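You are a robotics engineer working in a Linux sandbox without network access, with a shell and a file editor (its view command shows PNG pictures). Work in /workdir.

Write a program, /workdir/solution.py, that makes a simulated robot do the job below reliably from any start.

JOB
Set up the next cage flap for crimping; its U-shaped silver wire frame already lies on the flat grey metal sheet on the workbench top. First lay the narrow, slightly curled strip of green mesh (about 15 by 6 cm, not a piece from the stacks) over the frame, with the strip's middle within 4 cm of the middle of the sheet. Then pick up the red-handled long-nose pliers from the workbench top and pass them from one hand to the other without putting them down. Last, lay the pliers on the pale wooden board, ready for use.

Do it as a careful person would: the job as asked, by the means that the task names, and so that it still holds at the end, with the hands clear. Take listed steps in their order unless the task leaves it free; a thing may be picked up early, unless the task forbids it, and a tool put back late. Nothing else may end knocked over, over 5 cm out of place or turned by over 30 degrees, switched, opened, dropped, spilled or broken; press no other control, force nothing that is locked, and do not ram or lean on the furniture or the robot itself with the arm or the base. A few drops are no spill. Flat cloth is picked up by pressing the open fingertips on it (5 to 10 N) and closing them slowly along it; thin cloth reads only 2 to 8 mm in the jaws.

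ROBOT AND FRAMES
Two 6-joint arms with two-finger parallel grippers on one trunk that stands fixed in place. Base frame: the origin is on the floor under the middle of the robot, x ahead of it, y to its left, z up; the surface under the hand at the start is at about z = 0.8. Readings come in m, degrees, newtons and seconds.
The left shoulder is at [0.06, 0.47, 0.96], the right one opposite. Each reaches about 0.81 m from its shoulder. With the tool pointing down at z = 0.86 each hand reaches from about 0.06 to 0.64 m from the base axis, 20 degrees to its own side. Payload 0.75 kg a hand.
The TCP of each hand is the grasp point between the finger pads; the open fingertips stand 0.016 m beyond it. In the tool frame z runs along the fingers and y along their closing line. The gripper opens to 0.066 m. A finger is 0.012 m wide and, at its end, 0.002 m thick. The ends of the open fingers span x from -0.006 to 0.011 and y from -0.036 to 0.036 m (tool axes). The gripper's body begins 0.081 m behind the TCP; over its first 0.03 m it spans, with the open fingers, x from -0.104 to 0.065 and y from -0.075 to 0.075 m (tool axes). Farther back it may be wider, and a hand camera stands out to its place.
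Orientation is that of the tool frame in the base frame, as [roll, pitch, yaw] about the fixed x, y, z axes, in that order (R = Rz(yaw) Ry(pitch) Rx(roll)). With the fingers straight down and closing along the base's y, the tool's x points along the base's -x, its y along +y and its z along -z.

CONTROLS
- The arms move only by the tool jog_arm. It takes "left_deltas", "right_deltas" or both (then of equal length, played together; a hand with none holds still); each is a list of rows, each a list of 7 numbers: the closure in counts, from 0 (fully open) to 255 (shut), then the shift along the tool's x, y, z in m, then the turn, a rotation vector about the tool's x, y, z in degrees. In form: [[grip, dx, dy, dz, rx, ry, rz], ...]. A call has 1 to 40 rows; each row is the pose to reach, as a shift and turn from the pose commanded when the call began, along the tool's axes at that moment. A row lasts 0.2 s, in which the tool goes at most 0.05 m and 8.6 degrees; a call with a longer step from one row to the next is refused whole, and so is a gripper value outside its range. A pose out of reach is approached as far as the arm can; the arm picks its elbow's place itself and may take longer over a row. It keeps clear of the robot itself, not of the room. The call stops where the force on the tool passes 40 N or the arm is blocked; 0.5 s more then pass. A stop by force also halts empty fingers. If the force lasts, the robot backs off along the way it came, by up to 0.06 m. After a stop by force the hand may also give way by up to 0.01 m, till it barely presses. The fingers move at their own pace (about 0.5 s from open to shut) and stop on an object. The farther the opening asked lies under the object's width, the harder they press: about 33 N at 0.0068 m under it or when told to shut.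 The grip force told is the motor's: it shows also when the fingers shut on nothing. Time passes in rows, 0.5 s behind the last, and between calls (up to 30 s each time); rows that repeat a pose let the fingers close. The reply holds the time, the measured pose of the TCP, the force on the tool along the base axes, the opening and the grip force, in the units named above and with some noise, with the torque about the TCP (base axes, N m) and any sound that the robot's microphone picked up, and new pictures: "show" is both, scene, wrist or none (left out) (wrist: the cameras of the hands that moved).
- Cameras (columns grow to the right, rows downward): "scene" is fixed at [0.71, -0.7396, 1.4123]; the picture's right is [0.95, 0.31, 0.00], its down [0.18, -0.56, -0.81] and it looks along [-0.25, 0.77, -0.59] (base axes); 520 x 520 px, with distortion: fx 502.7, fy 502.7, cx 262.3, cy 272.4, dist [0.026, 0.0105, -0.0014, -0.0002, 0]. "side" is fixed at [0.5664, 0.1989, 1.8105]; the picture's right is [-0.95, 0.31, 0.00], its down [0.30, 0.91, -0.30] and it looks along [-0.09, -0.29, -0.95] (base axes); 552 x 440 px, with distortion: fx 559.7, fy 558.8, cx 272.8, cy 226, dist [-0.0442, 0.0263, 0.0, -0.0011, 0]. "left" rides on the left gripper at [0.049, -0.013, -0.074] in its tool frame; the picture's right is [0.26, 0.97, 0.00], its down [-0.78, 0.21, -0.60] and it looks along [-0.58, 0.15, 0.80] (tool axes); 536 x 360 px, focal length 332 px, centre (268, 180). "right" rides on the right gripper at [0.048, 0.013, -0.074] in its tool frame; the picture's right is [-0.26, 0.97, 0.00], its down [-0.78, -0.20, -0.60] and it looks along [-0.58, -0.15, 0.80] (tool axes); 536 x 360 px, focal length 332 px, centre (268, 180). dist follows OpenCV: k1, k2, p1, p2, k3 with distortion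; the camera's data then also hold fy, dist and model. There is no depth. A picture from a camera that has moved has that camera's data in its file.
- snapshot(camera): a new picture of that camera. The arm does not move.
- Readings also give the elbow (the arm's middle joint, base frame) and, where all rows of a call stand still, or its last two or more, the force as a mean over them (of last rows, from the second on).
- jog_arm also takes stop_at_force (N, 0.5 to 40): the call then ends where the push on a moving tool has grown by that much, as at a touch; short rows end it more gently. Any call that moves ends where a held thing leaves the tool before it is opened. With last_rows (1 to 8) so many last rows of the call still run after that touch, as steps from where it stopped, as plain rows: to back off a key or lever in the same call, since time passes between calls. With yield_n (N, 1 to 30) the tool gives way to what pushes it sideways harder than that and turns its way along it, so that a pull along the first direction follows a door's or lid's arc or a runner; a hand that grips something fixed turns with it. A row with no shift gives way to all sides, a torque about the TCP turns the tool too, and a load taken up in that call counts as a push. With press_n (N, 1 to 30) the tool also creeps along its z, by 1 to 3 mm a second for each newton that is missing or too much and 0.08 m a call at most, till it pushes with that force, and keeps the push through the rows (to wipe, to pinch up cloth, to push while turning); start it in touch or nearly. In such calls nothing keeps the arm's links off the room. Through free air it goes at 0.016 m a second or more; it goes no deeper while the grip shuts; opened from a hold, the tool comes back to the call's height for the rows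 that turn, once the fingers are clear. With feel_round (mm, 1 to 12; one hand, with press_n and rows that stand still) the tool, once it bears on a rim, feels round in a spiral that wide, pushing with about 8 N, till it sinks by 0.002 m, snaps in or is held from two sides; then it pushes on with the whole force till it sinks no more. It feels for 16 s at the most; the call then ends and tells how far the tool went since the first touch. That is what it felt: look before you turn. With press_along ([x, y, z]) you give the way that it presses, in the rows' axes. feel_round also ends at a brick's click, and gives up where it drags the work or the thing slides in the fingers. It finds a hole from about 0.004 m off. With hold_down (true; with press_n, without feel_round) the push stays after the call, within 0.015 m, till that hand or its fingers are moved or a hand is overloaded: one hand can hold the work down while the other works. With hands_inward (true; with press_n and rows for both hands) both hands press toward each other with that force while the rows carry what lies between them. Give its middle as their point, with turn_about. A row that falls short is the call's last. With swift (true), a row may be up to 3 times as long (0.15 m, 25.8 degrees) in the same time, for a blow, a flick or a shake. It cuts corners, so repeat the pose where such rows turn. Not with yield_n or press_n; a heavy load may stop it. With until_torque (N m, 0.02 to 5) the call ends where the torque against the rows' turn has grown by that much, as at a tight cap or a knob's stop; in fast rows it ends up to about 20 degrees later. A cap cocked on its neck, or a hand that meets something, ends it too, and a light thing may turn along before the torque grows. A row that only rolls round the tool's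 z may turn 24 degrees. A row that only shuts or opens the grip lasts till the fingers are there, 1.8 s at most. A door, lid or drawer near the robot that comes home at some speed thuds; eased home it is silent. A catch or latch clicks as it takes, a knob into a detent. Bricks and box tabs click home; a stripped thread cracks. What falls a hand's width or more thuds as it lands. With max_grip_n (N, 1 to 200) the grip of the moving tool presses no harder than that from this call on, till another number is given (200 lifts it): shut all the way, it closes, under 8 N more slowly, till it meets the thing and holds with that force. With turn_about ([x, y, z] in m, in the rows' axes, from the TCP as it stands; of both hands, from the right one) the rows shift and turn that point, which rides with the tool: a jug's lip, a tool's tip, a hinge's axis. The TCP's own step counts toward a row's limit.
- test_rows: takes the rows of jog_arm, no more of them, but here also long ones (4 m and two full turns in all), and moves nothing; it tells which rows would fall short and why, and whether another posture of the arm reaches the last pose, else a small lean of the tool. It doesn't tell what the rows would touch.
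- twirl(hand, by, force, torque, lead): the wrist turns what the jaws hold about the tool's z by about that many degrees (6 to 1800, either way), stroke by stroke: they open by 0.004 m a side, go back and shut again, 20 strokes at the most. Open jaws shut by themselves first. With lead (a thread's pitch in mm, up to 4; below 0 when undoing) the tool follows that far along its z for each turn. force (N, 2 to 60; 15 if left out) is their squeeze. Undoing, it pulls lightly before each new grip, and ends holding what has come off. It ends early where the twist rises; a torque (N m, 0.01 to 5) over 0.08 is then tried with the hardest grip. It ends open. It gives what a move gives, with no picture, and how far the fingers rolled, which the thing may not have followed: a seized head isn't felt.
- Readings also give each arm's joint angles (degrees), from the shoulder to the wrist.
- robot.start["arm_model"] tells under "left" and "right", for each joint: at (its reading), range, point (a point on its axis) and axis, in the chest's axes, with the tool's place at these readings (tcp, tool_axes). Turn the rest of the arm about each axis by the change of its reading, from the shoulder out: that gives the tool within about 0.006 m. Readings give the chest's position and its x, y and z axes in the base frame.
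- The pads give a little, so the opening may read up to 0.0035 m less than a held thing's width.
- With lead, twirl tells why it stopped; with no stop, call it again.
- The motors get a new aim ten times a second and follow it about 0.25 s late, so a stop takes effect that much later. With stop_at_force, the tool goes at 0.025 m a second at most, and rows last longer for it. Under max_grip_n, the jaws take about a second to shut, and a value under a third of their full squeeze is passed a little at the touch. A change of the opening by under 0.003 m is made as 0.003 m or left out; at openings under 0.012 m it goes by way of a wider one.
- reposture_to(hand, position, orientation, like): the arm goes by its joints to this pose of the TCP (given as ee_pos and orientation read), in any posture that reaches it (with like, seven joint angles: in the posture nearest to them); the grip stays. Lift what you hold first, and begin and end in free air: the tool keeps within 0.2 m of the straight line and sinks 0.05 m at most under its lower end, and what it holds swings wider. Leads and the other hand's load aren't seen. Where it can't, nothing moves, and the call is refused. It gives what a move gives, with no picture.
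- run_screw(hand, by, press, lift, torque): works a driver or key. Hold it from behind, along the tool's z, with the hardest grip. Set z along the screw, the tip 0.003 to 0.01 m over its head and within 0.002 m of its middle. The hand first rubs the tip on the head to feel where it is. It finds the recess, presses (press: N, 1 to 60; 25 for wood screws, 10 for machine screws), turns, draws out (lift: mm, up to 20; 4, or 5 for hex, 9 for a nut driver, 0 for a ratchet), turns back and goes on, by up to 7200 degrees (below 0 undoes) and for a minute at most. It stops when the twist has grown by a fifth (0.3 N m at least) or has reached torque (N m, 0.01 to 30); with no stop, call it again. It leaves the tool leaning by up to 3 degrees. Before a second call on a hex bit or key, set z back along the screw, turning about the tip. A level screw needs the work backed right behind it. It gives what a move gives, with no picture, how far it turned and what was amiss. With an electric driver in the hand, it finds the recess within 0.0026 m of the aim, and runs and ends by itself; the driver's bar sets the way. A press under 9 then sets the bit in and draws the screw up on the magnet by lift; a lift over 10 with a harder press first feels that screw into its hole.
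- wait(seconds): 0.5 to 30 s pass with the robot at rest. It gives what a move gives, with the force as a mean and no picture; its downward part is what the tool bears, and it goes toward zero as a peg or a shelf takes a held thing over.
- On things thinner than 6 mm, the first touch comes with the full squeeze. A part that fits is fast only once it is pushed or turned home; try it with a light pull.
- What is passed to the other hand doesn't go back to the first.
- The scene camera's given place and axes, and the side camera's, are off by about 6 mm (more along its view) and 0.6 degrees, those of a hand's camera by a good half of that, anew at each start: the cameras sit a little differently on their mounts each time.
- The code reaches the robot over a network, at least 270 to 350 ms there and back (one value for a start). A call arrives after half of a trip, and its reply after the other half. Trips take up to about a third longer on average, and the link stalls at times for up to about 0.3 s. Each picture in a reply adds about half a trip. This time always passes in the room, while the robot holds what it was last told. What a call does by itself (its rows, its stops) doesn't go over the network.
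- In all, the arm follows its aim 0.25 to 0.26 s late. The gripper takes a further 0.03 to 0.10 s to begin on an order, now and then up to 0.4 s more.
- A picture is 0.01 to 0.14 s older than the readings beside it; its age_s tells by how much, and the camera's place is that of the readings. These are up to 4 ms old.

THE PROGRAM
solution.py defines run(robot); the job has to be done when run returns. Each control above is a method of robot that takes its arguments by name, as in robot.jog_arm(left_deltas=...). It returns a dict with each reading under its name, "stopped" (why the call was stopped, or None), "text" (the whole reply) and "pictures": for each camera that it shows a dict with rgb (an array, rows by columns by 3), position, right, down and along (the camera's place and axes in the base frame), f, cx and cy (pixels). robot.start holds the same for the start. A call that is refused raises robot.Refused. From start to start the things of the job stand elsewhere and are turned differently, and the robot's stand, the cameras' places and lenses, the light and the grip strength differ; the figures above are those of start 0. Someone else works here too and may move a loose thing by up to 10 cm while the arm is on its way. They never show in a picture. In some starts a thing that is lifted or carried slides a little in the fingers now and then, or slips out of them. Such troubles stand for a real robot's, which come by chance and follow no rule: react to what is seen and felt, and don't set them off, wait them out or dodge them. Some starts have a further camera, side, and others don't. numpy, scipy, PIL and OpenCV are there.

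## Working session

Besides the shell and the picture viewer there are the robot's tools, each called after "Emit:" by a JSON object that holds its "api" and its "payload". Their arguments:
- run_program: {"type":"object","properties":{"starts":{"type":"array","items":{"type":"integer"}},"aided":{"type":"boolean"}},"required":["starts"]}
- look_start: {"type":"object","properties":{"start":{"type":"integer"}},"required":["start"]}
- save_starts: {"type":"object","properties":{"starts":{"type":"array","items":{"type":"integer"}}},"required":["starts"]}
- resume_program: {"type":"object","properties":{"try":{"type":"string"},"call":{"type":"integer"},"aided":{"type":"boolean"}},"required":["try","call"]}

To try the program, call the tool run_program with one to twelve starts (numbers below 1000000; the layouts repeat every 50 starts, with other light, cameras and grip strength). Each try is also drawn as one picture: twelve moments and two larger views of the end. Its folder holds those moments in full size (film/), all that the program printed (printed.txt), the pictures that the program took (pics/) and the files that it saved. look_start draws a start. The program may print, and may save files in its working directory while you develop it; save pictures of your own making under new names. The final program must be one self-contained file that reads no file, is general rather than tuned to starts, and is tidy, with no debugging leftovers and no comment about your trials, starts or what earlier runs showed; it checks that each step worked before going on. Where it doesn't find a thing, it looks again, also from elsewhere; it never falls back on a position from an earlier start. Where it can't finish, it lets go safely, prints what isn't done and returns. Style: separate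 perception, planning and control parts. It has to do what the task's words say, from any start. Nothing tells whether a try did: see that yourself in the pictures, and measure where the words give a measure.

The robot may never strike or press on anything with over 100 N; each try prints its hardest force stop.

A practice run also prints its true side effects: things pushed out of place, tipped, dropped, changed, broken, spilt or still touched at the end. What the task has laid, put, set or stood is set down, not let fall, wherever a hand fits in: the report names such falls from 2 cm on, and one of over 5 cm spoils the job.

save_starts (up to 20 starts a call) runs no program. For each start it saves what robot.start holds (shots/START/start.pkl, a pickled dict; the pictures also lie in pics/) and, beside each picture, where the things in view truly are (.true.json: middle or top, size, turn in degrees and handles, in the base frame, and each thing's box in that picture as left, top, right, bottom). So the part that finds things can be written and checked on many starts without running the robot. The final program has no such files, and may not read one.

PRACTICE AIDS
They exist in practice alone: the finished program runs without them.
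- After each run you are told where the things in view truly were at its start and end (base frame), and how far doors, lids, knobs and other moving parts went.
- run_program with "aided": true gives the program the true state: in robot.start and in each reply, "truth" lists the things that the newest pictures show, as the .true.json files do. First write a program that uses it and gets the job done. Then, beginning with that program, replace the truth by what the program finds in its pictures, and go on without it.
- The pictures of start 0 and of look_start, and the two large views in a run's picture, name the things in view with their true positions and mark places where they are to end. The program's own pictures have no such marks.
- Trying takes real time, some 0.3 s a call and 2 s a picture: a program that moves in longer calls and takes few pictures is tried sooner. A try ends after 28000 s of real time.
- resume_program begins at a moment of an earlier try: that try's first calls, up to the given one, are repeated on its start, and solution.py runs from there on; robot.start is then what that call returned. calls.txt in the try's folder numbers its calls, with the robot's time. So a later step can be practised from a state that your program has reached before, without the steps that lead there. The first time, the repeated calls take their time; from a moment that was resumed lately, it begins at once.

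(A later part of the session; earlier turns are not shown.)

```bash
cd /workdir; cat src/a_head.py src/e_plan.py src/f_rig.py
```

```text
"""Set up the next cage flap: mesh strip onto the wire frame, pliers hand to hand and onto the board.

The file has four parts: geometry (arm and camera models), perception, planning and control.
Lengths are in metres and angles in degrees, all in the robot's base frame.
"""
import itertools
from dataclasses import dataclass, replace
from functools import cached_property

import cv2
import numpy as np
from scipy.optimize import least_squares
from scipy.spatial.transform import Rotation

BENCH_Z = 0.80
UP = np.array([0.0, 0.0, 1.0])
HANDS = ("left", "right")


class Trouble(Exception):
    """A step did not work out; the message tells what was seen or felt."""


# ======================================================================================
# Planning
# ======================================================================================

OTHER = {"left": "right", "right": "left"}
TOOL_POINTS = np.vstack([*fingers(flat_pose(0, 0, 0, 0), 0.026), GRIPPER, (GRIPPER + [0.003, 0, 0.016]) / 2,
                         [0, 0, -0.22] + 0.05 * CUBE])
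PLIERS_POINTS = np.array([[u, side * v, -PLIERS_HEIGHT] for side in (1, -1) for u, v in
                          [(0.052, 0.002), (0.025, 0.006), (0.0, 0.01), (-0.03, 0.017), (-0.065, 0.026), (-0.1, 0.025)]])
PLIERS_BULK = PLIERS_POINTS[PLIERS_POINTS[:, 0] > -0.07]
PLIERS_MIDDLE = np.array([-0.024, 0.0, 0.0])
STRIP_POINTS = np.c_[block(STRIP_SIZE, 0.03), np.full(15, -STRIP_WIRES.height)]
PASS_HEIGHT = BENCH_Z + 0.056
PASS_ANGLE = 88.0
PASS_DEPTH = 0.003


@dataclass(frozen=True)
class Site:
    """A place to grip the pliers, in their frame: how the fingers lean there, and how far above the bench they end."""
    u: float
    v: float
    direction: float
    opening: float
    tilts: tuple = (10, 20, 30, 38, 44, 50, 54, 57)
    squeeze: float = 200
    widths: tuple = (0.007, 0.016)
    lift: float = 0.0
    dislike: float = 0.0


@dataclass(frozen=True)
class Grip:
    hand: str
    site: Site
    tilt: float
    skew: float = 0.0

    @cached_property
    def hold(self):
        """The tool's pose in the pliers' frame; the fingers' lowest corner is level with their underside."""
        axes = tool_axes(self.site.direction + self.skew, self.tilt)
        pad, corner = axes @ [0.005, 0.0, 0.011], axes @ [0.010, 0.0, 0.016]
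        return Pose(np.array([self.site.u - pad[0], self.site.v - pad[1], -PLIERS_HEIGHT - corner[2]]), axes)


@dataclass(frozen=True)
class Move:
    """A grip on the lying pliers; with a way (poses of the tool), they are slid to the goal and not lifted."""
    cost: float = np.inf
    grip: Grip = None
    way: list = None
    goal: Pose = None


def cheapest(moves):
    return min(moves, key=lambda move: move.cost, default=Move())


# Two hands fit on one handle if they lean away from each other, and each holds the pliers level.
END = Site(-0.072, -0.0204, 3.0, 0.026, (20, 30, 38, 44, 50, 56))
NECK = Site(-0.043, -0.0138, 194.0, 0.021, (20, 32, 38, 44, 51))
# By the head or a handle's tail, far pliers can be steered over the bench to where a hand can pick them up.
STEER_SITES = (Site(0.011, 0.0, 180.0, 0.034, squeeze=14, widths=(0.011, 0.026), lift=0.0015),
               Site(0.019, 0.0, 180.0, 0.034, squeeze=10, widths=(0.009, 0.024), lift=0.0015, dislike=1.5),
               Site(-0.086, -0.0205, 0.0, 0.028, squeeze=14, widths=(0.006, 0.016)),
               Site(-0.086, 0.0205, 0.0, 0.028, squeeze=14, widths=(0.006, 0.016), dislike=1.0))
# The thin, tapering nose holds only square between the very fingertips, for a straight tug. Fingers that
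# come askew must skim the bench, or it ducks under them; their pinch then turns the pliers square.
TUG_SITES = tuple(Site(u, 0.0, 180.0, 0.03, squeeze=7, widths=(0.002, 0.02), lift=0.004, dislike=dislike)
                  for u, dislike in ((0.028, 0.0), (0.033, 0.3), (0.038, 0.8), (0.043, 1.8), (0.047, 3.0)))
TURN_SITES = tuple(replace(site, squeeze=5, lift=0.0005, dislike=site.dislike + 1.0) for site in TUG_SITES)
SKEWS = (0, -10, 10, -20, 20, -30, 30, -40, 40)


def strip_hold(direction, tilt):
    """The tool's pose in the strip's frame: a finger on each long edge, at the crown of its arch."""
    axes = tool_axes(direction, tilt)
    return Pose(-axes @ [0.0025, 0.0, 0.007], axes)


def best(options, what):
    """The option of least cost, from pairs of cost and option."""
    cost, option = min(options, key=lambda pair: pair[0], default=(np.inf, None))
    if not np.isfinite(cost):
        raise Trouble(f"there is no way to {what}")
    return option


class Planner:
    """Chooses hands, grips and poses for the bench as it stands; each choice has a cost."""

    def __init__(self, calibration, things, clutter, moving=None):
        self.calibration, self.things = calibration, things
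        grid = bench_grid(*BENCH_AREA, MAP_STEP / 3)[::3, ::3]
        heights = clutter
        for name, size, height in (("sheet", SHEET_SIZE, 0.003), ("board", BOARD_SIZE, BOARD_HEIGHT),
                                   ("strip", STRIP_SIZE, 0.02)):
            if name != moving:
                heights = np.maximum(heights, height * (covers(things[name], size, grid) > 0))
        self.heights = cv2.dilate(heights, np.ones((7, 7)))
        self.layings = {}

    def ground(self, points):
        cells = ((points[:, :2] - np.min(BENCH_AREA, axis=1)) / MAP_STEP).astype(int)
        return self.heights[tuple(np.clip(cells, 0, np.array(self.heights.shape) - 1).T)]

    def crowding(self, points):
        """The cost of points that reach down into things on the bench."""
        ground = self.ground(points)
        return 0.5 * np.sum((ground > 0) * ramp(ground + BENCH_Z - points[:, 2], -0.004, 0.006))

    def strain(self, hand, pose):
        """The cost of an arm that is near full stretch, near a joint's end or near a straight wrist."""
        model = self.calibration.models[hand]
        if model.slack(pose) <= 0.001:
            return np.inf
        angles = self.calibration.readings_for(hand, pose)
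        _, _, elbow, roll, pitch, spin = angles
        if not model.in_range(angles, 1.0) or pitch < 6:
            return np.inf
        return (4 * ramp(elbow, 45, 10) ** 2 + 8 * ramp(elbow, 22, 6) + ramp(elbow, 130, 165) + ramp(pitch, 25, 6)
                + ramp(pitch, 110, 126) + ramp(max(abs(roll), abs(spin)), 130, 175))

    def effort(self, hand, pose):
        strain = self.strain(hand, pose)
        return strain + self.crowding(pose.apply(TOOL_POINTS)) if np.isfinite(strain) else strain

    def viewpoint(self, hand, target, distance, direction=None):
        """A pose from which the hand's camera sees a place well, between and above the fingertips."""
        outward = bearing(target - self.calibration.models[hand].shoulder)
        mount = self.calibration.mount(hand)
        ray = mount.R @ [0.0, -0.15, 1.0]
        seen = mount.p + np.outer(np.array([1.0, 1.2, 1.5, 2.0]) * distance, ray / np.linalg.norm(ray))
        options = []
        for turn, tilt, (farther, point) in itertools.product((0, 25, -25, 50, -50), range(-10, 51, 10), enumerate(seen)):
            axes = tool_axes((outward if direction is None else direction) + turn, tilt)
            pose = Pose(target - axes @ point, axes)
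            if pose.p[2] > target[2] + 0.075:
                cost = abs(turn) / 30 + abs(tilt - 5) / 30 + 0.6 * farther + self.strain(hand, pose)
                options.append((cost + 0.2 * self.crowding(pose.apply(TOOL_POINTS)), pose))
        return best(options, f"look at {target.round(2)} with the {hand} hand")

    def strip_move(self, goal):
        """The hand, its hold and where it lays the strip: at the goal, else where the other hand gets on with it."""
        strip, options = self.things["strip"], []
        midway = [flat_pose(x, y, BENCH_Z + STRIP_WIRES.height, yaw) for x, y, yaw in itertools.product(
            (0.36, 0.42), np.arange(-0.15, 0.16, 0.03), range(0, 360, 45))]
        midway = [pose for pose in midway if not self.ground(pose.apply(STRIP_POINTS)).any()
                  and np.linalg.norm(pose.p - strip.p) > 0.04]
        for hand, direction, tilt in itertools.product(HANDS, (0, 180), (0, -10, 10, 20, 30, 40)):
            hold = strip_hold(direction, tilt)
            cost = self.strain(hand, strip @ hold) + abs(tilt) / 25
            if np.isfinite(cost):
                options += [(cost + self.effort(hand, pose @ hold), (hand, hold, pose))
                            for pose in (goal, goal @ flat_pose(0, 0, 0, 180))]
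                options += [(cost + 6 + self.strain(hand, pose @ hold) + 10 * np.linalg.norm(pose.p - goal.p),
                             (hand, hold, pose)) for pose in midway]
        return best(options, "bring the strip to the sheet")

    @cached_property
    def board_places(self):
        """Poses of the pliers on the board, least cost first; only the handles' tails may overhang, at a high cost."""
        board, places = self.things["board"], []
        for du, dv, yaw in itertools.product(np.arange(-6, 7) * 0.015, np.arange(-3, 4) * 0.015, range(0, 360, 15)):
            pose = board @ flat_pose(du, dv, PLIERS_HEIGHT, yaw) @ flat_pose(*-PLIERS_MIDDLE, 0)
            margin = covers(board, BOARD_SIZE, pose.apply(PLIERS_POINTS)).min()
            if covers(board, BOARD_SIZE, pose.apply(PLIERS_BULK)).min() > 0.003:
                cost = 2 * ramp(margin, 0.035, 0.0) ** 2 + 8 * ramp(margin, 0.006, -0.03) + 15 * np.hypot(du, dv)
                places.append((cost, pose))
        return sorted(places, key=lambda place: place[0])

    def laying(self, grip):
        """The cost of laying the pliers on the board with this grip, and the pose to lay them in."""
        if grip not in self.layings:
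            found = (np.inf, None)
            for cost, pose in self.board_places:
                if cost < found[0]:
                    found = min(found, (cost + self.effort(grip.hand, pose @ grip.hold), pose), key=lambda pair: pair[0])
            self.layings[grip] = found
        return self.layings[grip]

    def taking(self, grip):
        """The cost of going on with the other hand from this grip, and that hand's grip."""
        site = NECK if grip.site == END else END
        grips = [Grip(OTHER[grip.hand], site, tilt) for tilt in site.tilts if tilt + grip.tilt >= PASS_ANGLE]
        return min([(self.laying(other)[0] + abs(other.tilt - 44) / 20, other) for other in grips],
                   key=lambda pair: pair[0], default=(np.inf, None))

    def meeting(self, giving, taking):
        """Where the pliers change hands: in easy reach of both, and over the bare bench."""
        side, options = 1 if giving.hand == "right" else -1, []
        for x, y, direction in itertools.product(np.arange(0.36, 0.57, 0.04), np.arange(-0.15, 0.16, 0.025), range(60, 121, 10)):
            pose = flat_pose(x, y, PASS_HEIGHT, side * direction - giving.site.direction)
            cost = self.strain(giving.hand, pose @ giving.hold) + self.strain(taking.hand, pose @ taking.hold)
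            if np.isfinite(cost):
                tool = pose @ taking.hold
                cost += self.strain(taking.hand, tool.shifted(-0.045 * tool.R[:, 2])) + abs(direction - 90) / 100
                options.append((cost + self.crowding(pose.at_height(BENCH_Z + 0.007).apply(PLIERS_POINTS)) / 2, pose))
        return best(options, "pass the pliers from hand to hand")

    def grips(self, hand, sites, skews):
        """The three best grips at these sites on the pliers as they lie."""
        grips = [Grip(hand, site, tilt, skew) for site in sites for tilt in site.tilts for skew in skews]
        moves = [Move(self.effort(hand, self.things["pliers"] @ grip.hold) + grip.site.dislike + (grip.skew / 22) ** 2
                      + ramp(grip.tilt, 40, 60), grip) for grip in grips]
        return [move for move in sorted(moves, key=lambda move: move.cost)[:3] if np.isfinite(move.cost)]

    def squared(self, grip):
        """The pliers' pose once this grip has turned them square to the fingers."""
        return self.things["pliers"] @ grip.hold @ replace(grip, skew=0.0).hold.inverse()

    def sliding(self, grip, goal):
        """The move that slides the pliers to a goal; the fingers may stand up as they go."""
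        square, start, shares = replace(grip, skew=0.0), self.squared(grip), np.linspace(0, 1, 13)
        short, moves = wrap(goal.yaw - start.yaw), []
        for turn, last_tilt in itertools.product((short, short - 360 * np.sign(short)), {grip.tilt, 45, 35, 25, 10}):
            if last_tilt <= grip.tilt and abs(turn) < 200:
                places = [flat_pose(*start.p + share * (goal.p - start.p), start.yaw + share * turn) for share in shares]
                way = [place @ replace(square, tilt=grip.tilt + share * (last_tilt - grip.tilt)).hold
                       for place, share in zip(places, shares)]
                effort = np.mean([self.effort(grip.hand, pose) for pose in way])
                if np.isfinite(effort):
                    angles = [self.calibration.readings_for(grip.hand, pose) for pose in way]
                    scrape = np.mean([self.crowding(place.apply(PLIERS_POINTS)) for place in places])
                    if np.abs(np.diff(angles, axis=0)).max() < 30:
                        moves.append(Move(effort + 3 * scrape + (grip.tilt - last_tilt) / 60, grip, way, goal))
        return cheapest(moves)

    def steering(self, hand, onward):
        """The move that steers the pliers toward where this hand can take one of the onward grips."""
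        pliers, chosen = self.things["pliers"], self.grips(hand, STEER_SITES, SKEWS)
        places = [flat_pose(x, y, pliers.p[2], yaw) @ flat_pose(*-PLIERS_MIDDLE, 0) for x, y, yaw in itertools.product(
            np.arange(0.42, 0.70, 0.03), np.arange(-0.18, 0.19, 0.03), range(0, 360, 15))]
        places = [pose for pose in places if not self.ground(pose.apply(PLIERS_POINTS * [1.15, 1.6, 1])).any()]
        if not chosen or not places:
            return Move()
        marks = np.array([pose.apply(PLIERS_POINTS[[0, 5]]).ravel() for pose in [pliers] + places])
        distances = 6 * np.linalg.norm(marks[:, None] - marks[None, 1:], axis=2)
        picking = np.array([min(cost + 2 * self.effort(hand, pose @ grip.hold) for grip, cost in onward.items())
                            for pose in places])
        costs = distances[0] + np.minimum(picking, 2 + np.min(2 * distances[1:] + picking, axis=1))
        found = Move()
        for taking, k in itertools.product(chosen, np.argsort(costs)[:150]):
            if taking.cost + costs[k] < found.cost and distances[0, k] > 0.2:
                move = self.sliding(taking.grip, places[k])
                found = cheapest([found, replace(move, cost=move.cost + taking.cost + costs[k])])
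        return found

    def tugging(self, hand):
        """The move that draws the pliers straight in by the nose, or that first turns them square for it."""
        chosen, moves = self.grips(hand, TUG_SITES, SKEWS[:1]) + self.grips(hand, TURN_SITES, SKEWS[1:]), []
        for taking, length in itertools.product(chosen, (0.02, 0.04, 0.06)):
            square = self.squared(taking.grip)
            move = self.sliding(taking.grip, square @ flat_pose(length, 0, 0, 0))
            move = replace(move, cost=move.cost + taking.cost + 40 * (0.06 - length))
            moves.append(replace(move, way=[], goal=square) if taking.grip.skew else move)
        return cheapest(moves)

    def pliers_move(self, hand, to_pass):
        """This hand's best next move on the lying pliers, whether it is to pass them on or to lay them."""
        grips = [Grip(hand, site, tilt) for site in (END, NECK) for tilt in site.tilts]
        costs = [(self.taking if to_pass else self.laying)(grip)[0] + abs(grip.tilt - 42) / 20 for grip in grips]
        onward = {grip: cost for grip, cost in zip(grips, costs) if np.isfinite(cost)}
        if not onward:
            return Move()
        least = min(onward.values())
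        found = cheapest(Move(cost + self.effort(hand, self.things["pliers"] @ grip.hold), grip)
                         for grip, cost in onward.items())
        if found.cost > least + 2:
            move = self.steering(hand, {grip: cost for grip, cost in onward.items() if 38 <= grip.tilt <= 44} or onward)
            found = cheapest([found, replace(move, cost=move.cost + 1.5)])
        if found.cost > least + 8:
            move = self.tugging(hand)
            found = cheapest([found, replace(move, cost=move.cost + least + 8)])
        return found


# ======================================================================================
# Control: moving the arms and using the cameras
# ======================================================================================

class Arm:
    """Moves one hand to true poses, making up for its joint offsets and its friction.

    A joint trails its aim by a lag that depends on the way it last turned. The lags start from
    typical values and are measured anew whenever the hand settles in free air.
    """

    TYPICAL_LAG = np.array([[0.1, -0.3, 0.0, 0.15, 0.15, 0.15], [-0.15, -2.6, -0.7, -0.2, -0.25, -0.25]])
    LAG_GAP = np.array([[0.2, 1.5, 0.4, 0.25, 0.3, 0.25], [0.35, 3.3, 0.9, 0.6, 0.55, 0.5]])
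    DEAD_BAND = np.array([0.06, 0.08, 0.12, 0.25, 0.2, 0.3])

    def __init__(self, rig, hand):
        self.rig, self.hand, self.calibration = rig, hand, rig.calibration
        self.model = rig.calibration.models[hand]
        self.closure = 0
        self.lose_track()

    @property
    def angles(self):
        reply = self.rig.reply
        return self.model.from_readings(reply[f"{self.hand}_joint angles"], reply[f"{self.hand}_ee_pos"])

    @property
    def pose(self):
        return self.calibration.tool(self.hand, self.angles)

    @property
    def width(self):
        return self.rig.reply[f"{self.hand}_width"]

    def lose_track(self):
        """After a stop the robot's commanded pose is not known; take it to be where the arm is."""
        self.aim, self.rising = self.angles, np.ones(6, bool)
        self.lag, self.in_step = self.TYPICAL_LAG.copy(), False

    def get_in_step(self):
        """Give the robot an absolute pose that holds the arm still, so that its command is known again."""
        if self.in_step:
            return
        aim = self.angles + self.TYPICAL_LAG.mean(axis=0)
        pose = self.model.pose(aim)
        try:
            self.rig.call("reposture_to", hand=self.hand, position=pose.p.tolist(),
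                          orientation=Rotation.from_matrix(pose.R).as_euler("xyz", degrees=True).tolist(),
                          like=self.model.to_readings(aim).tolist())
            self.aim = aim
        except self.rig.robot.Refused:
            pass
        self.in_step = True

    def send(self, aims, **options):
        """Command these joint aims, as rows of tool poses."""
        poses, last = [], self.aim
        for aim in aims:
            before, after = self.model.pose(last), self.model.pose(aim)
            parts = int(max(np.linalg.norm(after.p - before.p) / 0.04,
                            np.linalg.norm(rotvec(after.R @ before.R.T)) / 7.0)) + 1
            poses += [last + (aim - last) * k / parts for k in range(1, parts + 1)]
            last = aim
        for first in range(0, len(poses), 40):
            origin = self.model.pose(self.aim).inverse()
            steps = [origin @ self.model.pose(aim) for aim in poses[first:first + 40]]
            rows = [[self.closure, *step.p.tolist(), *rotvec(step.R).tolist()] for step in steps]
            try:
                reply = self.rig.call("jog_arm", **{f"{self.hand}_deltas": rows}, **options)
            except self.rig.robot.Refused as refusal:
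                self.lose_track()
                raise Trouble(f"a move of the {self.hand} hand was refused: {refusal}")
            self.aim = poses[first:first + 40][-1]
            if reply["stopped"] or "out of reach" in reply["text"]:
                self.lose_track()
                raise Trouble(f"the {self.hand} hand was stopped: {reply['stopped'] or 'out of reach'}")

    def follow(self, path):
        """Take the joints through these read angles."""
        self.get_in_step()
        at, aim, aims = self.angles, self.aim, []
        for angles in path:
            moves = np.abs(angles - at) > self.DEAD_BAND
            self.rising = np.where(moves, angles > at, self.rising)
            at = np.where(moves, angles, at)
            aim = np.where(moves, angles + np.where(self.rising, *self.lag), aim)
            aim = np.clip(aim, self.model.low + 0.3, self.model.high - 0.3)
            aim[2] = max(aim[2], 3.0)
            aims.append(aim)
        self.send(aims)

    def swing(self, pose, load=None):
        """Go to a pose through free air, all joints turning evenly; neither hand nor load dips on the way."""
        points = TOOL_POINTS if load is None else np.vstack([TOOL_POINTS, load])
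        floor = min(end.apply(points)[:, 2].min() for end in (self.pose, pose))
        start, goal = self.angles, self.calibration.readings_for(self.hand, pose)
        steps = max(np.linalg.norm(pose.p - self.pose.p) / 0.03, np.abs(goal - start).max() / 6.0)
        shares = np.linspace(0, 1, int(steps * (1.0 if load is None else 1.5)) + 3)[1:]
        path = [start + (goal - start) * (share + share ** 2 * (3 - 2 * share)) / 2 for share in shares]
        for angles in path[:-1]:
            lowest = min(self.calibration.tool(self.hand, angles).apply(points), key=lambda point: point[2])
            lever = np.linalg.norm(lowest[:2] - self.model.shoulder[:2])
            angles[1] -= np.degrees(max(floor - 0.002 - lowest[2], 0.0) / lever)
        self.follow(path)
        self.note_lag()

    def trace(self, poses, step=0.01):
        """Go through poses in straight lines, by this much a row."""
        path = []
        for start, end in zip([self.pose] + poses, poses):
            steps = int(max(np.linalg.norm(end.p - start.p) / step,
                            np.linalg.norm(rotvec(end.R @ start.R.T)) / (300 * step))) + 1
            path += [start.toward(end, k / steps) for k in range(1, steps + 1)]
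        self.follow([self.calibration.readings_for(self.hand, pose) for pose in path])

    def note_lag(self):
        typical = np.where(self.rising, *self.TYPICAL_LAG)
        lag = np.clip(self.aim - self.angles, typical - 2.5, typical + 2.5)
        gap = np.clip(np.where(self.rising, lag - self.lag[1], self.lag[0] - lag), *self.LAG_GAP)
        self.lag = np.where(self.rising, [lag, lag - gap], [lag + gap, lag])

    def settle(self, pose, level=0.002, upright=0.005, tries=3):
        """Correct the hand, which is near this pose and free in the air, until it is within these tolerances."""
        for _ in range(tries):
            self.note_lag()
            here = self.pose
            miss, turn = here.p - pose.p, np.linalg.norm(rotvec(here.R @ pose.R.T))
            if np.linalg.norm(miss[:2]) < level and abs(miss[2]) < upright and turn < 1.5:
                return
            self.trace([pose.shifted(miss[2] * UP) if -upright < miss[2] < 0 else pose], 0.005)
        self.note_lag()

    def lower_onto(self, pose, press=0.003):
        """Go down to a pose that lies on the bench, aiming this much lower; tells whether the hand got there."""
        for depth in (press, press + 0.007):
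            self.trace([pose.shifted(-depth * UP)], 0.004)
            if self.pose.p[2] < pose.p[2] + 0.003:
                break
        return self.pose.p[2] < pose.p[2] + 0.002 + press

    def glide_to(self, pose, forward):
        """Reach out to a pose in short, level steps, so that no joint turns back; tells whether its height is true.

        A step back comes first, to measure the lags for the way home.
        """
        self.swing(pose.shifted(0.024 * UP - 0.022 * forward))
        for back, up in ((0.037, 0.027), (0.025, 0.012), (0.015, 0.004), (0.007, 0.0005), (0.0, 0.0)):
            self.trace([pose.shifted(up * UP - back * forward)], 0.004)
            self.note_lag()
        return abs(self.pose.p[2] - pose.p[2]) < 0.0013

    def arrive(self, pose, load=None):
        self.swing(pose, load)
        self.settle(pose)

    def open_to(self, width):
        self.get_in_step()
        self.closure = int(round(255 * (1 - np.clip(width / FULL_OPENING, 0, 1))))
        self.send([self.aim] * 2)

    def squeeze(self, force):
        """Shut the fingers with this force; a gentle grip takes longer."""
        self.get_in_step()
        self.closure = 255
        self.send([self.aim] * (4 if force > 30 else 7), max_grip_n=force)


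@dataclass(frozen=True)
class Shot:
    """A picture, with each arm's angles and opening at its time."""
    camera: str
    picture: dict
    postures: dict


class Rig:
    """The robot with its newest readings, its calibration, its two arms and its cameras."""

    def __init__(self, robot):
        self.robot, self.reply = robot, robot.start
        self.calibration = Calibration(robot.start, {hand: ArmModel(robot.start, hand) for hand in HANDS})
        self.arms = {hand: Arm(self, hand) for hand in HANDS}
        self.room_cameras = [name for name in robot.start["pictures"] if name not in HANDS]
        self.room_poses = {}
        self.balances = {hand: [] for hand in HANDS}

    def call(self, control, **arguments):
        self.reply = getattr(self.robot, control)(**arguments)
        return self.reply

    def shoot(self, camera, learn=True):
        """Take a picture; that of an empty hand in free air also improves the calibration."""
        picture = self.robot.snapshot(camera=camera)["pictures"][camera]
        if learn and camera in HANDS:
            self.calibration.learn(camera, self.arms[camera].angles, picture)
        return Shot(camera, picture, {hand: (arm.angles, arm.width) for hand, arm in self.arms.items()})

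    def sight(self, shot):
        """A shot, placed by the calibration as it stands."""
        parts = {hand: arm_parts(self.calibration, hand, *shot.postures[hand]) for hand in HANDS}
        if shot.camera in HANDS:
            pose = self.calibration.camera(shot.camera, shot.postures[shot.camera][0])[0]
            balances = self.balances[shot.camera]
            sight = Sight(shot.picture, pose, parts[shot.camera][:2] + parts[OTHER[shot.camera]],
                          np.median(balances, axis=0) if len(balances) >= 5 else None)
            balances.append(sight.balance)
            return sight
        if shot.camera not in self.room_poses:
            self.room_poses[shot.camera] = self.calibration.fixed_view(shot.picture).pose
        return Sight(shot.picture, self.room_poses[shot.camera], parts["left"] + parts["right"])

    def sights(self, shots):
        return [self.sight(shot) for shot in shots]

    def room_sights(self):
        return self.sights([self.shoot(camera) for camera in self.room_cameras])
```

```bash
cd /workdir; sed -n 1,420p src/g_job.py
```

```text
# ======================================================================================
# Control: the job, step by step
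# ======================================================================================

# Poses for looking over the bench, as x, y, z, yaw and tilt; the further ones are for a second look.
ROUNDS = {"left": [(0.30, 0.30, 1.05, -90, -5), (0.40, 0.10, 1.0, 60, 0), (0.52, 0.15, 0.98, -40, 25),
                   (0.22, 0.18, 1.08, 0, -10)],
          "right": [(0.24, -0.03, 1.0, 0, -10), (0.37, -0.15, 1.0, 90, -10), (0.38, -0.10, 1.0, -70, 0),
                    (0.54, -0.14, 0.98, 35, 25)]}
FURTHER_ROUNDS = {"left": [(0.42, 0.30, 1.04, 0, 10), (0.45, 0.12, 1.02, -20, 5), (0.28, 0.10, 1.0, -110, -10)],
                  "right": [(0.40, -0.25, 1.06, 0, 10), (0.45, -0.10, 1.02, 20, 5), (0.28, -0.10, 1.0, 110, -10)]}
RESTS = {"left": (0.22, 0.38, 1.08, 0, -10), "right": (0.24, -0.33, 1.08, 0, -10)}
VIEW_DISTANCES = {"sheet": 0.33, "board": 0.3, "strip": 0.22, "pliers": 0.2}
STRIP_SQUEEZE, STRIP_WIDTHS = 6, (0.052, 0.064)


def tool_pose(x, y, z, yaw, tilt):
    return Pose(np.array([x, y, z]), tool_axes(yaw, tilt))


def apart(one, other):
    return np.linalg.norm(one.p[:2] - other.p[:2])


@dataclass(frozen=True)
class Load:
    """What a hand grips: the tool's pose in the thing's frame, and how the fingers stand on it."""
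    name: str
    hold: Pose
    opening: float
    squeeze: float
    widths: tuple

    @staticmethod
    def of_pliers(grip):
        return Load("pliers", grip.hold, grip.site.opening, grip.site.squeeze, grip.site.widths)


class Job:
    """Does the steps in their order; each is checked, and tried anew from a fresh look if it fails."""

    def __init__(self, robot):
        self.rig = Rig(robot)
        self.arms = self.rig.arms
        self.things, self.clutter = {}, None
        self.loads = {}
        self.resting = set()
        self.strip_place = self.board_seen_by = None
        self.first_hand = self.second_hand = self.taking = None
        self.least_overlap = 0.47
        self.to_do = ["lay the strip over the frame", "pass the pliers from hand to hand", "lay the pliers on the board"]

    def planner(self, moving=None):
        return Planner(self.rig.calibration, self.things, self.clutter, moving)

    # ---- Hands -------------------------------------------------------------------------

    def rest(self, hand):
        """Take an empty hand up and out of the way."""
        arm = self.arms[hand]
        if hand not in self.resting:
            if arm.pose.p[2] < BENCH_Z + 0.09:
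                self.back_off(arm)
            arm.swing(tool_pose(*RESTS[hand]))
            self.resting.add(hand)
        if arm.closure:
            arm.open_to(FULL_OPENING)

    def use(self, hand):
        """This hand's arm, with the other hand out of its way."""
        self.rest(OTHER[hand])
        self.resting.discard(hand)
        return self.arms[hand]

    @staticmethod
    def back_off(arm):
        """Draw the fingers up, and then back along themselves."""
        pose = arm.pose
        arm.trace([pose.shifted(0.012 * UP - 0.01 * pose.R[:, 2]), pose.shifted(0.04 * UP - 0.04 * pose.R[:, 2])], 0.008)

    def let_go(self, arm):
        arm.open_to(self.loads[arm.hand].opening)
        del self.loads[arm.hand]
        self.back_off(arm)
        arm.open_to(FULL_OPENING)

    def grasp(self, arm, load):
        """Shut the fingers on a thing and check that it is as wide as it should be."""
        self.loads[arm.hand] = load
        arm.squeeze(load.squeeze)
        self.check_hold(arm)

    def check_hold(self, arm):
        load = self.loads[arm.hand]
        if not load.widths[0] < arm.width < load.widths[1]:
            raise Trouble(f"the {arm.hand} hand reads {arm.width * 1000:.0f} mm on the {load.name}")

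    def check_level(self, arm, before):
        """Check that the pliers have not tipped in the fingers since this shot; each new grip is allowed more."""
        self.check_hold(arm)
        sights = self.rig.sights([before, self.rig.shoot(arm.hand, learn=False)])
        tool = self.rig.calibration.tool(arm.hand, before.postures[arm.hand][0])
        if handles_overlap(*sights, tool @ self.loads[arm.hand].hold.inverse()) < self.least_overlap:
            self.least_overlap -= 0.16
            raise Trouble(f"the pliers shifted in the {arm.hand} hand")

    def carry(self, arm, goal):
        """Take the held thing to a pose in the air."""
        load = self.loads[arm.hand]
        arm.arrive(goal @ load.hold, load.hold.inverse().apply(STRIP_POINTS if load.name == "strip" else PLIERS_POINTS))
        self.check_hold(arm)

    def set_down(self, arm, goal):
        """Lower the held thing till it rests in this pose, and let go of it."""
        load = self.loads[arm.hand]
        above = (goal @ load.hold).shifted(0.012 * UP)
        arm.trace([above], 0.008)
        arm.settle(above, 0.003, 0.004, 2)
        arm.lower_onto(goal @ load.hold)
        self.things[load.name] = goal
        self.let_go(arm)

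    def recover(self):
        """Set down whatever is held where it is, and take both hands away."""
        if len(self.loads) == 2:
            giver = self.arms[self.first_hand]
            self.let_go(giver if giver.closure < 255 else self.arms[OTHER[giver.hand]])
        for hand, load in list(self.loads.items()):
            arm = self.arms[hand]
            below = self.things[load.name] = self.resting_pose(load.name, arm.pose @ load.hold.inverse())
            aloft = arm.pose.p[2] > (below @ load.hold).p[2] + 0.015
            if aloft:
                arm.squeeze(load.squeeze)
            if aloft and arm.width > 0.002:
                if load.name == "pliers" and hand != self.first_hand:
                    self.second_hand = hand
                self.set_down(arm, below)
            else:
                self.let_go(arm)
        for hand in sorted(HANDS, key=lambda hand: hand == self.first_hand):
            self.rest(hand)

    def withdraw(self):
        for _ in range(4):
            try:
                return self.recover()
            except Trouble as trouble:
                print(f"While withdrawing, {trouble}.")

    def persist(self, step, tries):
        """Repeat a step until it tells that it is done."""
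        reasons = ["it took too many moves"]
        for _ in range(tries):
            try:
                if step():
                    return
            except Trouble as trouble:
                reasons.append(str(trouble))
                print(f"Trying again: {trouble}.")
                self.withdraw()
                if reasons[-4:].count(reasons[-1]) == 4:
                    break
        raise Trouble(reasons[-1])

    # ---- Looking -----------------------------------------------------------------------

    def look_round(self, rounds):
        shots = []
        for hand in HANDS:
            arm = self.use(hand)
            for place in rounds[hand]:
                arm.swing(tool_pose(*place))
                shots.append(self.rig.shoot(hand))
            self.rest(hand)
            shots.append(self.rig.shoot(hand))
        return shots + [self.rig.shoot(camera) for camera in self.rig.room_cameras]

    def note(self, name, sights, near=None):
        """Look for a thing in these sights and keep its pose; tells whether it is there."""
        pose, score = PATTERNS[name].search(sights, near)
        if score > PATTERNS[name].enough:
            self.things[name] = pose
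        return score > PATTERNS[name].enough

    def survey(self):
        """Calibrate the hands and find the things of the job and what else stands about."""
        shots = [self.rig.shoot(hand) for hand in HANDS]
        for rounds in (ROUNDS, FURTHER_ROUNDS):
            shots += self.look_round(rounds)
            for hand in HANDS:
                self.rig.calibration.learn_tips(hand, [shot.picture for shot in shots if shot.camera == hand])
            sights = self.rig.sights(shots)
            missing = [name for name in PATTERNS if not self.note(name, sights)]
            if not missing:
                self.clutter = clutter_heights(sights, self.things)
                return True
        raise Trouble(f"no {' and no '.join(missing)} could be seen")

    def search_everywhere(self, name):
        for hand in HANDS:
            self.rest(hand)
        if not self.note(name, self.rig.room_sights(), self.things[name].p):
            if not any(self.note(name, self.rig.sights(self.look_round(rounds))) for rounds in (ROUNDS, FURTHER_ROUNDS)):
                raise Trouble(f"the {name} could not be seen")

    def inspect(self, hand, name):
        """Look at a thing from above, following it if it has moved; gives the shot that shows it."""
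        for _ in range(4):
            last = self.things[name]
            middle = last.apply(HANDLES_MIDDLE if name == "pliers" else np.zeros(3))
            self.use(hand).swing(self.planner().viewpoint(hand, middle, VIEW_DISTANCES[name]))
            shot = self.rig.shoot(hand)
            if not self.note(name, [self.rig.sight(shot)], middle):
                self.search_everywhere(name)
            elif apart(self.things[name], last) < 0.035:
                return shot
        raise Trouble(f"the {hand} hand's camera did not find the {name}")

    def has_moved(self, name, hand):
        """Look whether the sheet or the board is still in its place, and note its new one if not."""
        sights = self.rig.room_sights() + [self.rig.sight(self.rig.shoot(hand, learn=False))]
        pose, score = PATTERNS[name].search(sights, self.things[name].p)
        if score < PATTERNS[name].match(sights, self.things[name], 0.015, 0.0015, (-3.0, 0.0, 3.0))[1] + 0.1:
            return False
        self.things[name] = pose
        return True

    def resting_pose(self, name, pose):
        """The pose in which a thing would lie level on what is under it."""
        middle = pose.apply(PLIERS_MIDDLE if name == "pliers" else np.zeros(3))
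        support = max(height * (covers(self.things[base], size, middle) > 0) for base, size, height in
                      (("sheet", SHEET_SIZE, 0.004), ("board", BOARD_SIZE, BOARD_HEIGHT)))
        return flat_pose(*pose.p[:2], BENCH_Z + support + (PLIERS if name == "pliers" else STRIP_WIRES).height, pose.yaw)

    def measure_strip(self, shot, reach):
        pose = fit_strip(self.rig.sight(shot), self.resting_pose("strip", self.things["strip"]), reach)
        if pose is None:
            raise Trouble("the strip's wires did not show where they were expected")
        self.things["strip"] = pose
        return pose

    def measure_pliers(self, shots):
        guess = self.resting_pose("pliers", self.things["pliers"])
        pose = fit_pliers(self.rig.sights(shots), guess, (0.008, 0.008, 0.001), (1.0, 1.0, 6.0))
        if pose is None:
            raise Trouble("the pliers' handles did not show where they were expected")
        self.things["pliers"] = self.resting_pose("pliers", pose)
        return self.things["pliers"]

    def held_pliers(self, shots, guess):
        sights = self.rig.sights(shots)
        guess = PLIERS.match(sights[:1], guess, 0.03, 0.0015, np.arange(-9.0, 9.1, 3.0))[0]
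        pose = fit_pliers(sights, guess, 0.008, 5.0)
        if pose is None:
            raise Trouble("the pliers' handles did not show in the other hand")
        return pose

    # ---- The strip ---------------------------------------------------------------------

    def find_frame(self):
        """Note the strip's place on the sheet: along it, halfway from its middle to the frame's."""
        sight = self.rig.sight(self.inspect("right", "sheet"))
        x, y, _ = np.clip(frame_middle(sight, self.things["sheet"]) / 2, -0.012, 0.012)
        self.strip_place = flat_pose(x, y, STRIP_WIRES.height + 0.002, 0.0)
        return True

    def take_strip(self, arm, hold):
        """Come down over the strip, lining the fingers up with its edges, and grip it."""
        for height in (0.05, 0.02, 0.02, 0.02):
            before = self.things["strip"]
            arm.swing((before @ hold).shifted(height * UP))
            arm.settle((before @ hold).shifted(height * UP), 0.003 if height > 0.03 else 0.0012)
            tool = self.measure_strip(self.rig.shoot(arm.hand), (0.005, 0.03)) @ hold
            if apart(self.things["strip"], before) > 0.009:
                raise Trouble("the strip is not where it was")
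            if height < 0.03 and abs((arm.pose.p - tool.p) @ tool.R[:, 1]) < 0.0012:
                break
        if not arm.lower_onto(tool.shifted(0.002 * UP)):
            raise Trouble("the fingers did not get down beside the strip")
        self.grasp(arm, Load("strip", hold, FULL_OPENING, STRIP_SQUEEZE, STRIP_WIDTHS))

    def move_strip(self):
        """Move the strip once; tells whether it then lies over the frame."""
        hand = self.planner("strip").strip_move(self.things["sheet"] @ self.strip_place)[0]
        self.measure_strip(self.inspect(hand, "strip"), 0.016)
        chosen, hold, goal = self.planner("strip").strip_move(self.things["sheet"] @ self.strip_place)
        if chosen != hand:
            return False
        arm = self.arms[hand]
        self.take_strip(arm, hold)
        arm.trace([arm.pose.shifted(0.04 * UP)], 0.008)
        self.carry(arm, goal.shifted(0.03 * UP))
        on_sheet = self.things["sheet"].inverse() @ goal
        if self.has_moved("sheet", hand) and np.linalg.norm(on_sheet.p) < 0.04:
            goal = self.things["sheet"] @ on_sheet
            self.carry(arm, goal.shifted(0.03 * UP))
        self.set_down(arm, goal)
        return self.strip_is_laid()

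    def strip_is_laid(self):
        sight = self.rig.sight(self.inspect("right", "sheet"))
        return self.note("strip", [sight], self.things["sheet"].p) and apart(self.things["strip"], self.things["sheet"]) < 0.03

    # ---- The pliers --------------------------------------------------------------------

    def plan_pliers(self, hand):
        move = self.planner().pliers_move(hand, to_pass=not self.second_hand)
        return replace(move, cost=move.cost + 6 * (self.first_hand == OTHER[hand]))

    def choose_hand(self):
        """The best move on the pliers and a shot of them; each hand judges its reach by its own camera."""
        hands, moves, shots = [self.second_hand] if self.second_hand else HANDS, {}, {}
        while True:
            moves.update({hand: self.plan_pliers(hand) for hand in hands if hand not in shots})
            hand = min(hands, key=lambda hand: (moves[hand].cost, hand in shots))
            if hand in shots:
                return moves[hand], shots[hand]
            if self.board_seen_by != (self.second_hand or OTHER[hand]):
                self.board_seen_by = self.second_hand or OTHER[hand]
                self.inspect(self.board_seen_by, "board")
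            shots[hand] = self.inspect(hand, "pliers")
            self.measure_pliers([shots[hand]])
            moves[hand] = self.plan_pliers(hand)

    def last_look(self, grip, shot):
        """Look at the pliers from close by, the way that the fingers will come, and plan the move anew."""
        before = self.measure_pliers([shot])
        direction = before.yaw + grip.site.direction + grip.skew
        self.use(grip.hand).swing(self.planner().viewpoint(grip.hand, before.apply(HANDLES_MIDDLE), 0.16, direction))
        if apart(self.measure_pliers([shot, self.rig.shoot(grip.hand)]), before) > 0.012:
            raise Trouble("the pliers are not where they were")
        return self.plan_pliers(grip.hand)

    def take_pliers(self, grip):
        """Come down on the pliers as they lie, and grip them."""
        arm, tool = self.arms[grip.hand], self.things["pliers"] @ grip.hold
        arm.open_to(grip.site.opening)
        if grip.site.lift:
            forward = heading(self.things["pliers"].yaw + grip.site.direction + grip.skew / 2)
            there = any(arm.glide_to(tool.shifted(grip.site.lift * UP), forward) for _ in range(4))
        else:
            arm.swing(tool.shifted(0.035 * UP - 0.01 * tool.R[:, 2]))
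            arm.trace([tool.shifted(0.02 * UP)], 0.005)
            arm.settle(tool.shifted(0.02 * UP), 0.002, 0.005)
            there = arm.lower_onto(tool, 0.005)
        if not there:
            raise Trouble("the fingers did not get down beside the pliers")
        self.first_hand = grip.hand
        self.grasp(arm, Load.of_pliers(grip))

    def pick_pliers(self):
        """Pick the pliers up and give the grip, or slide them nearer to that and give None."""
        move, shot = self.choose_hand()
        if np.isfinite(move.cost):
            move = self.last_look(move.grip, shot)
        if not np.isfinite(move.cost):
            raise Trouble("the pliers lie out of reach")
        arm = self.arms[move.grip.hand]
        self.take_pliers(move.grip)
        if move.way is None:
            lying = self.rig.shoot(arm.hand, learn=False)
            arm.trace([arm.pose.shifted(0.045 * UP)], 0.008)
            self.check_level(arm, lying)
            return move.grip
        if move.way:
            arm.trace([pose.shifted(0.006 * UP) for pose in move.way[1:]], 0.008)
        self.things["pliers"] = move.goal
        self.let_go(arm)
        return None

    def pass_pliers(self):
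        """Bring the pliers from the bench through one hand into the other; tells whether they got there."""
        if self.second_hand:
            return True
        giving = self.pick_pliers()
        if giving is None:
            return False
        planner = self.planner()
        taking = planner.taking(giving)[1]
        giver, taker = self.arms[giving.hand], self.arms[taking.hand]
        self.carry(giver, planner.meeting(giving, taking))
        self.resting.discard(taker.hand)
        pliers = giver.pose @ giving.hold.inverse()
        aslant = bearing((pliers @ taking.hold).R[:, 2]) * 0.4
        taker.swing(planner.viewpoint(taker.hand, pliers.apply(HANDLES_MIDDLE), 0.24, aslant))
        shots = [self.rig.shoot(taker.hand)]
        tool = self.held_pliers(shots, pliers) @ taking.hold
        taker.arrive(tool.shifted(-0.045 * tool.R[:, 2]))
        shots.append(self.rig.shoot(taker.hand))
        tool = (self.held_pliers(shots, pliers) @ taking.hold).shifted(-PASS_DEPTH * UP)
        if tool.R[:, 2] @ giver.pose.R[:, 2] > np.cos(np.radians(PASS_ANGLE - 8)):
            raise Trouble("the pliers hang too far askew for the other hand")
        taker.open_to(taking.site.opening)
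        taker.trace([tool.shifted(-0.024 * tool.R[:, 2])], 0.005)
        taker.settle(tool.shifted(-0.024 * tool.R[:, 2]), 0.0015, 0.002)
        taker.trace([tool], 0.004)
        taker.settle(tool, 0.0025, 0.0025, 1)
        self.grasp(taker, Load.of_pliers(taking))
        shared = self.rig.shoot(taker.hand, learn=False)
        self.let_go(giver)
        self.check_hold(taker)
        self.second_hand, self.taking = taker.hand, taking
        self.check_level(taker, shared)
        return True

    def lay_pliers(self):
        """Lay the pliers on the board, picking them up again if they were lost; tells whether they lie there."""
        if self.second_hand not in self.loads and self.pliers_are_laid():
            return True
        grip = self.taking if self.second_hand in self.loads else self.pick_pliers()
        if grip is None:
            return False
        arm = self.use(grip.hand)
        for _ in range(3):
            goal = self.planner().laying(grip)[1]
            if goal is None:
                raise Trouble("the board is out of reach")
            self.carry(arm, goal.shifted(0.03 * UP))
```

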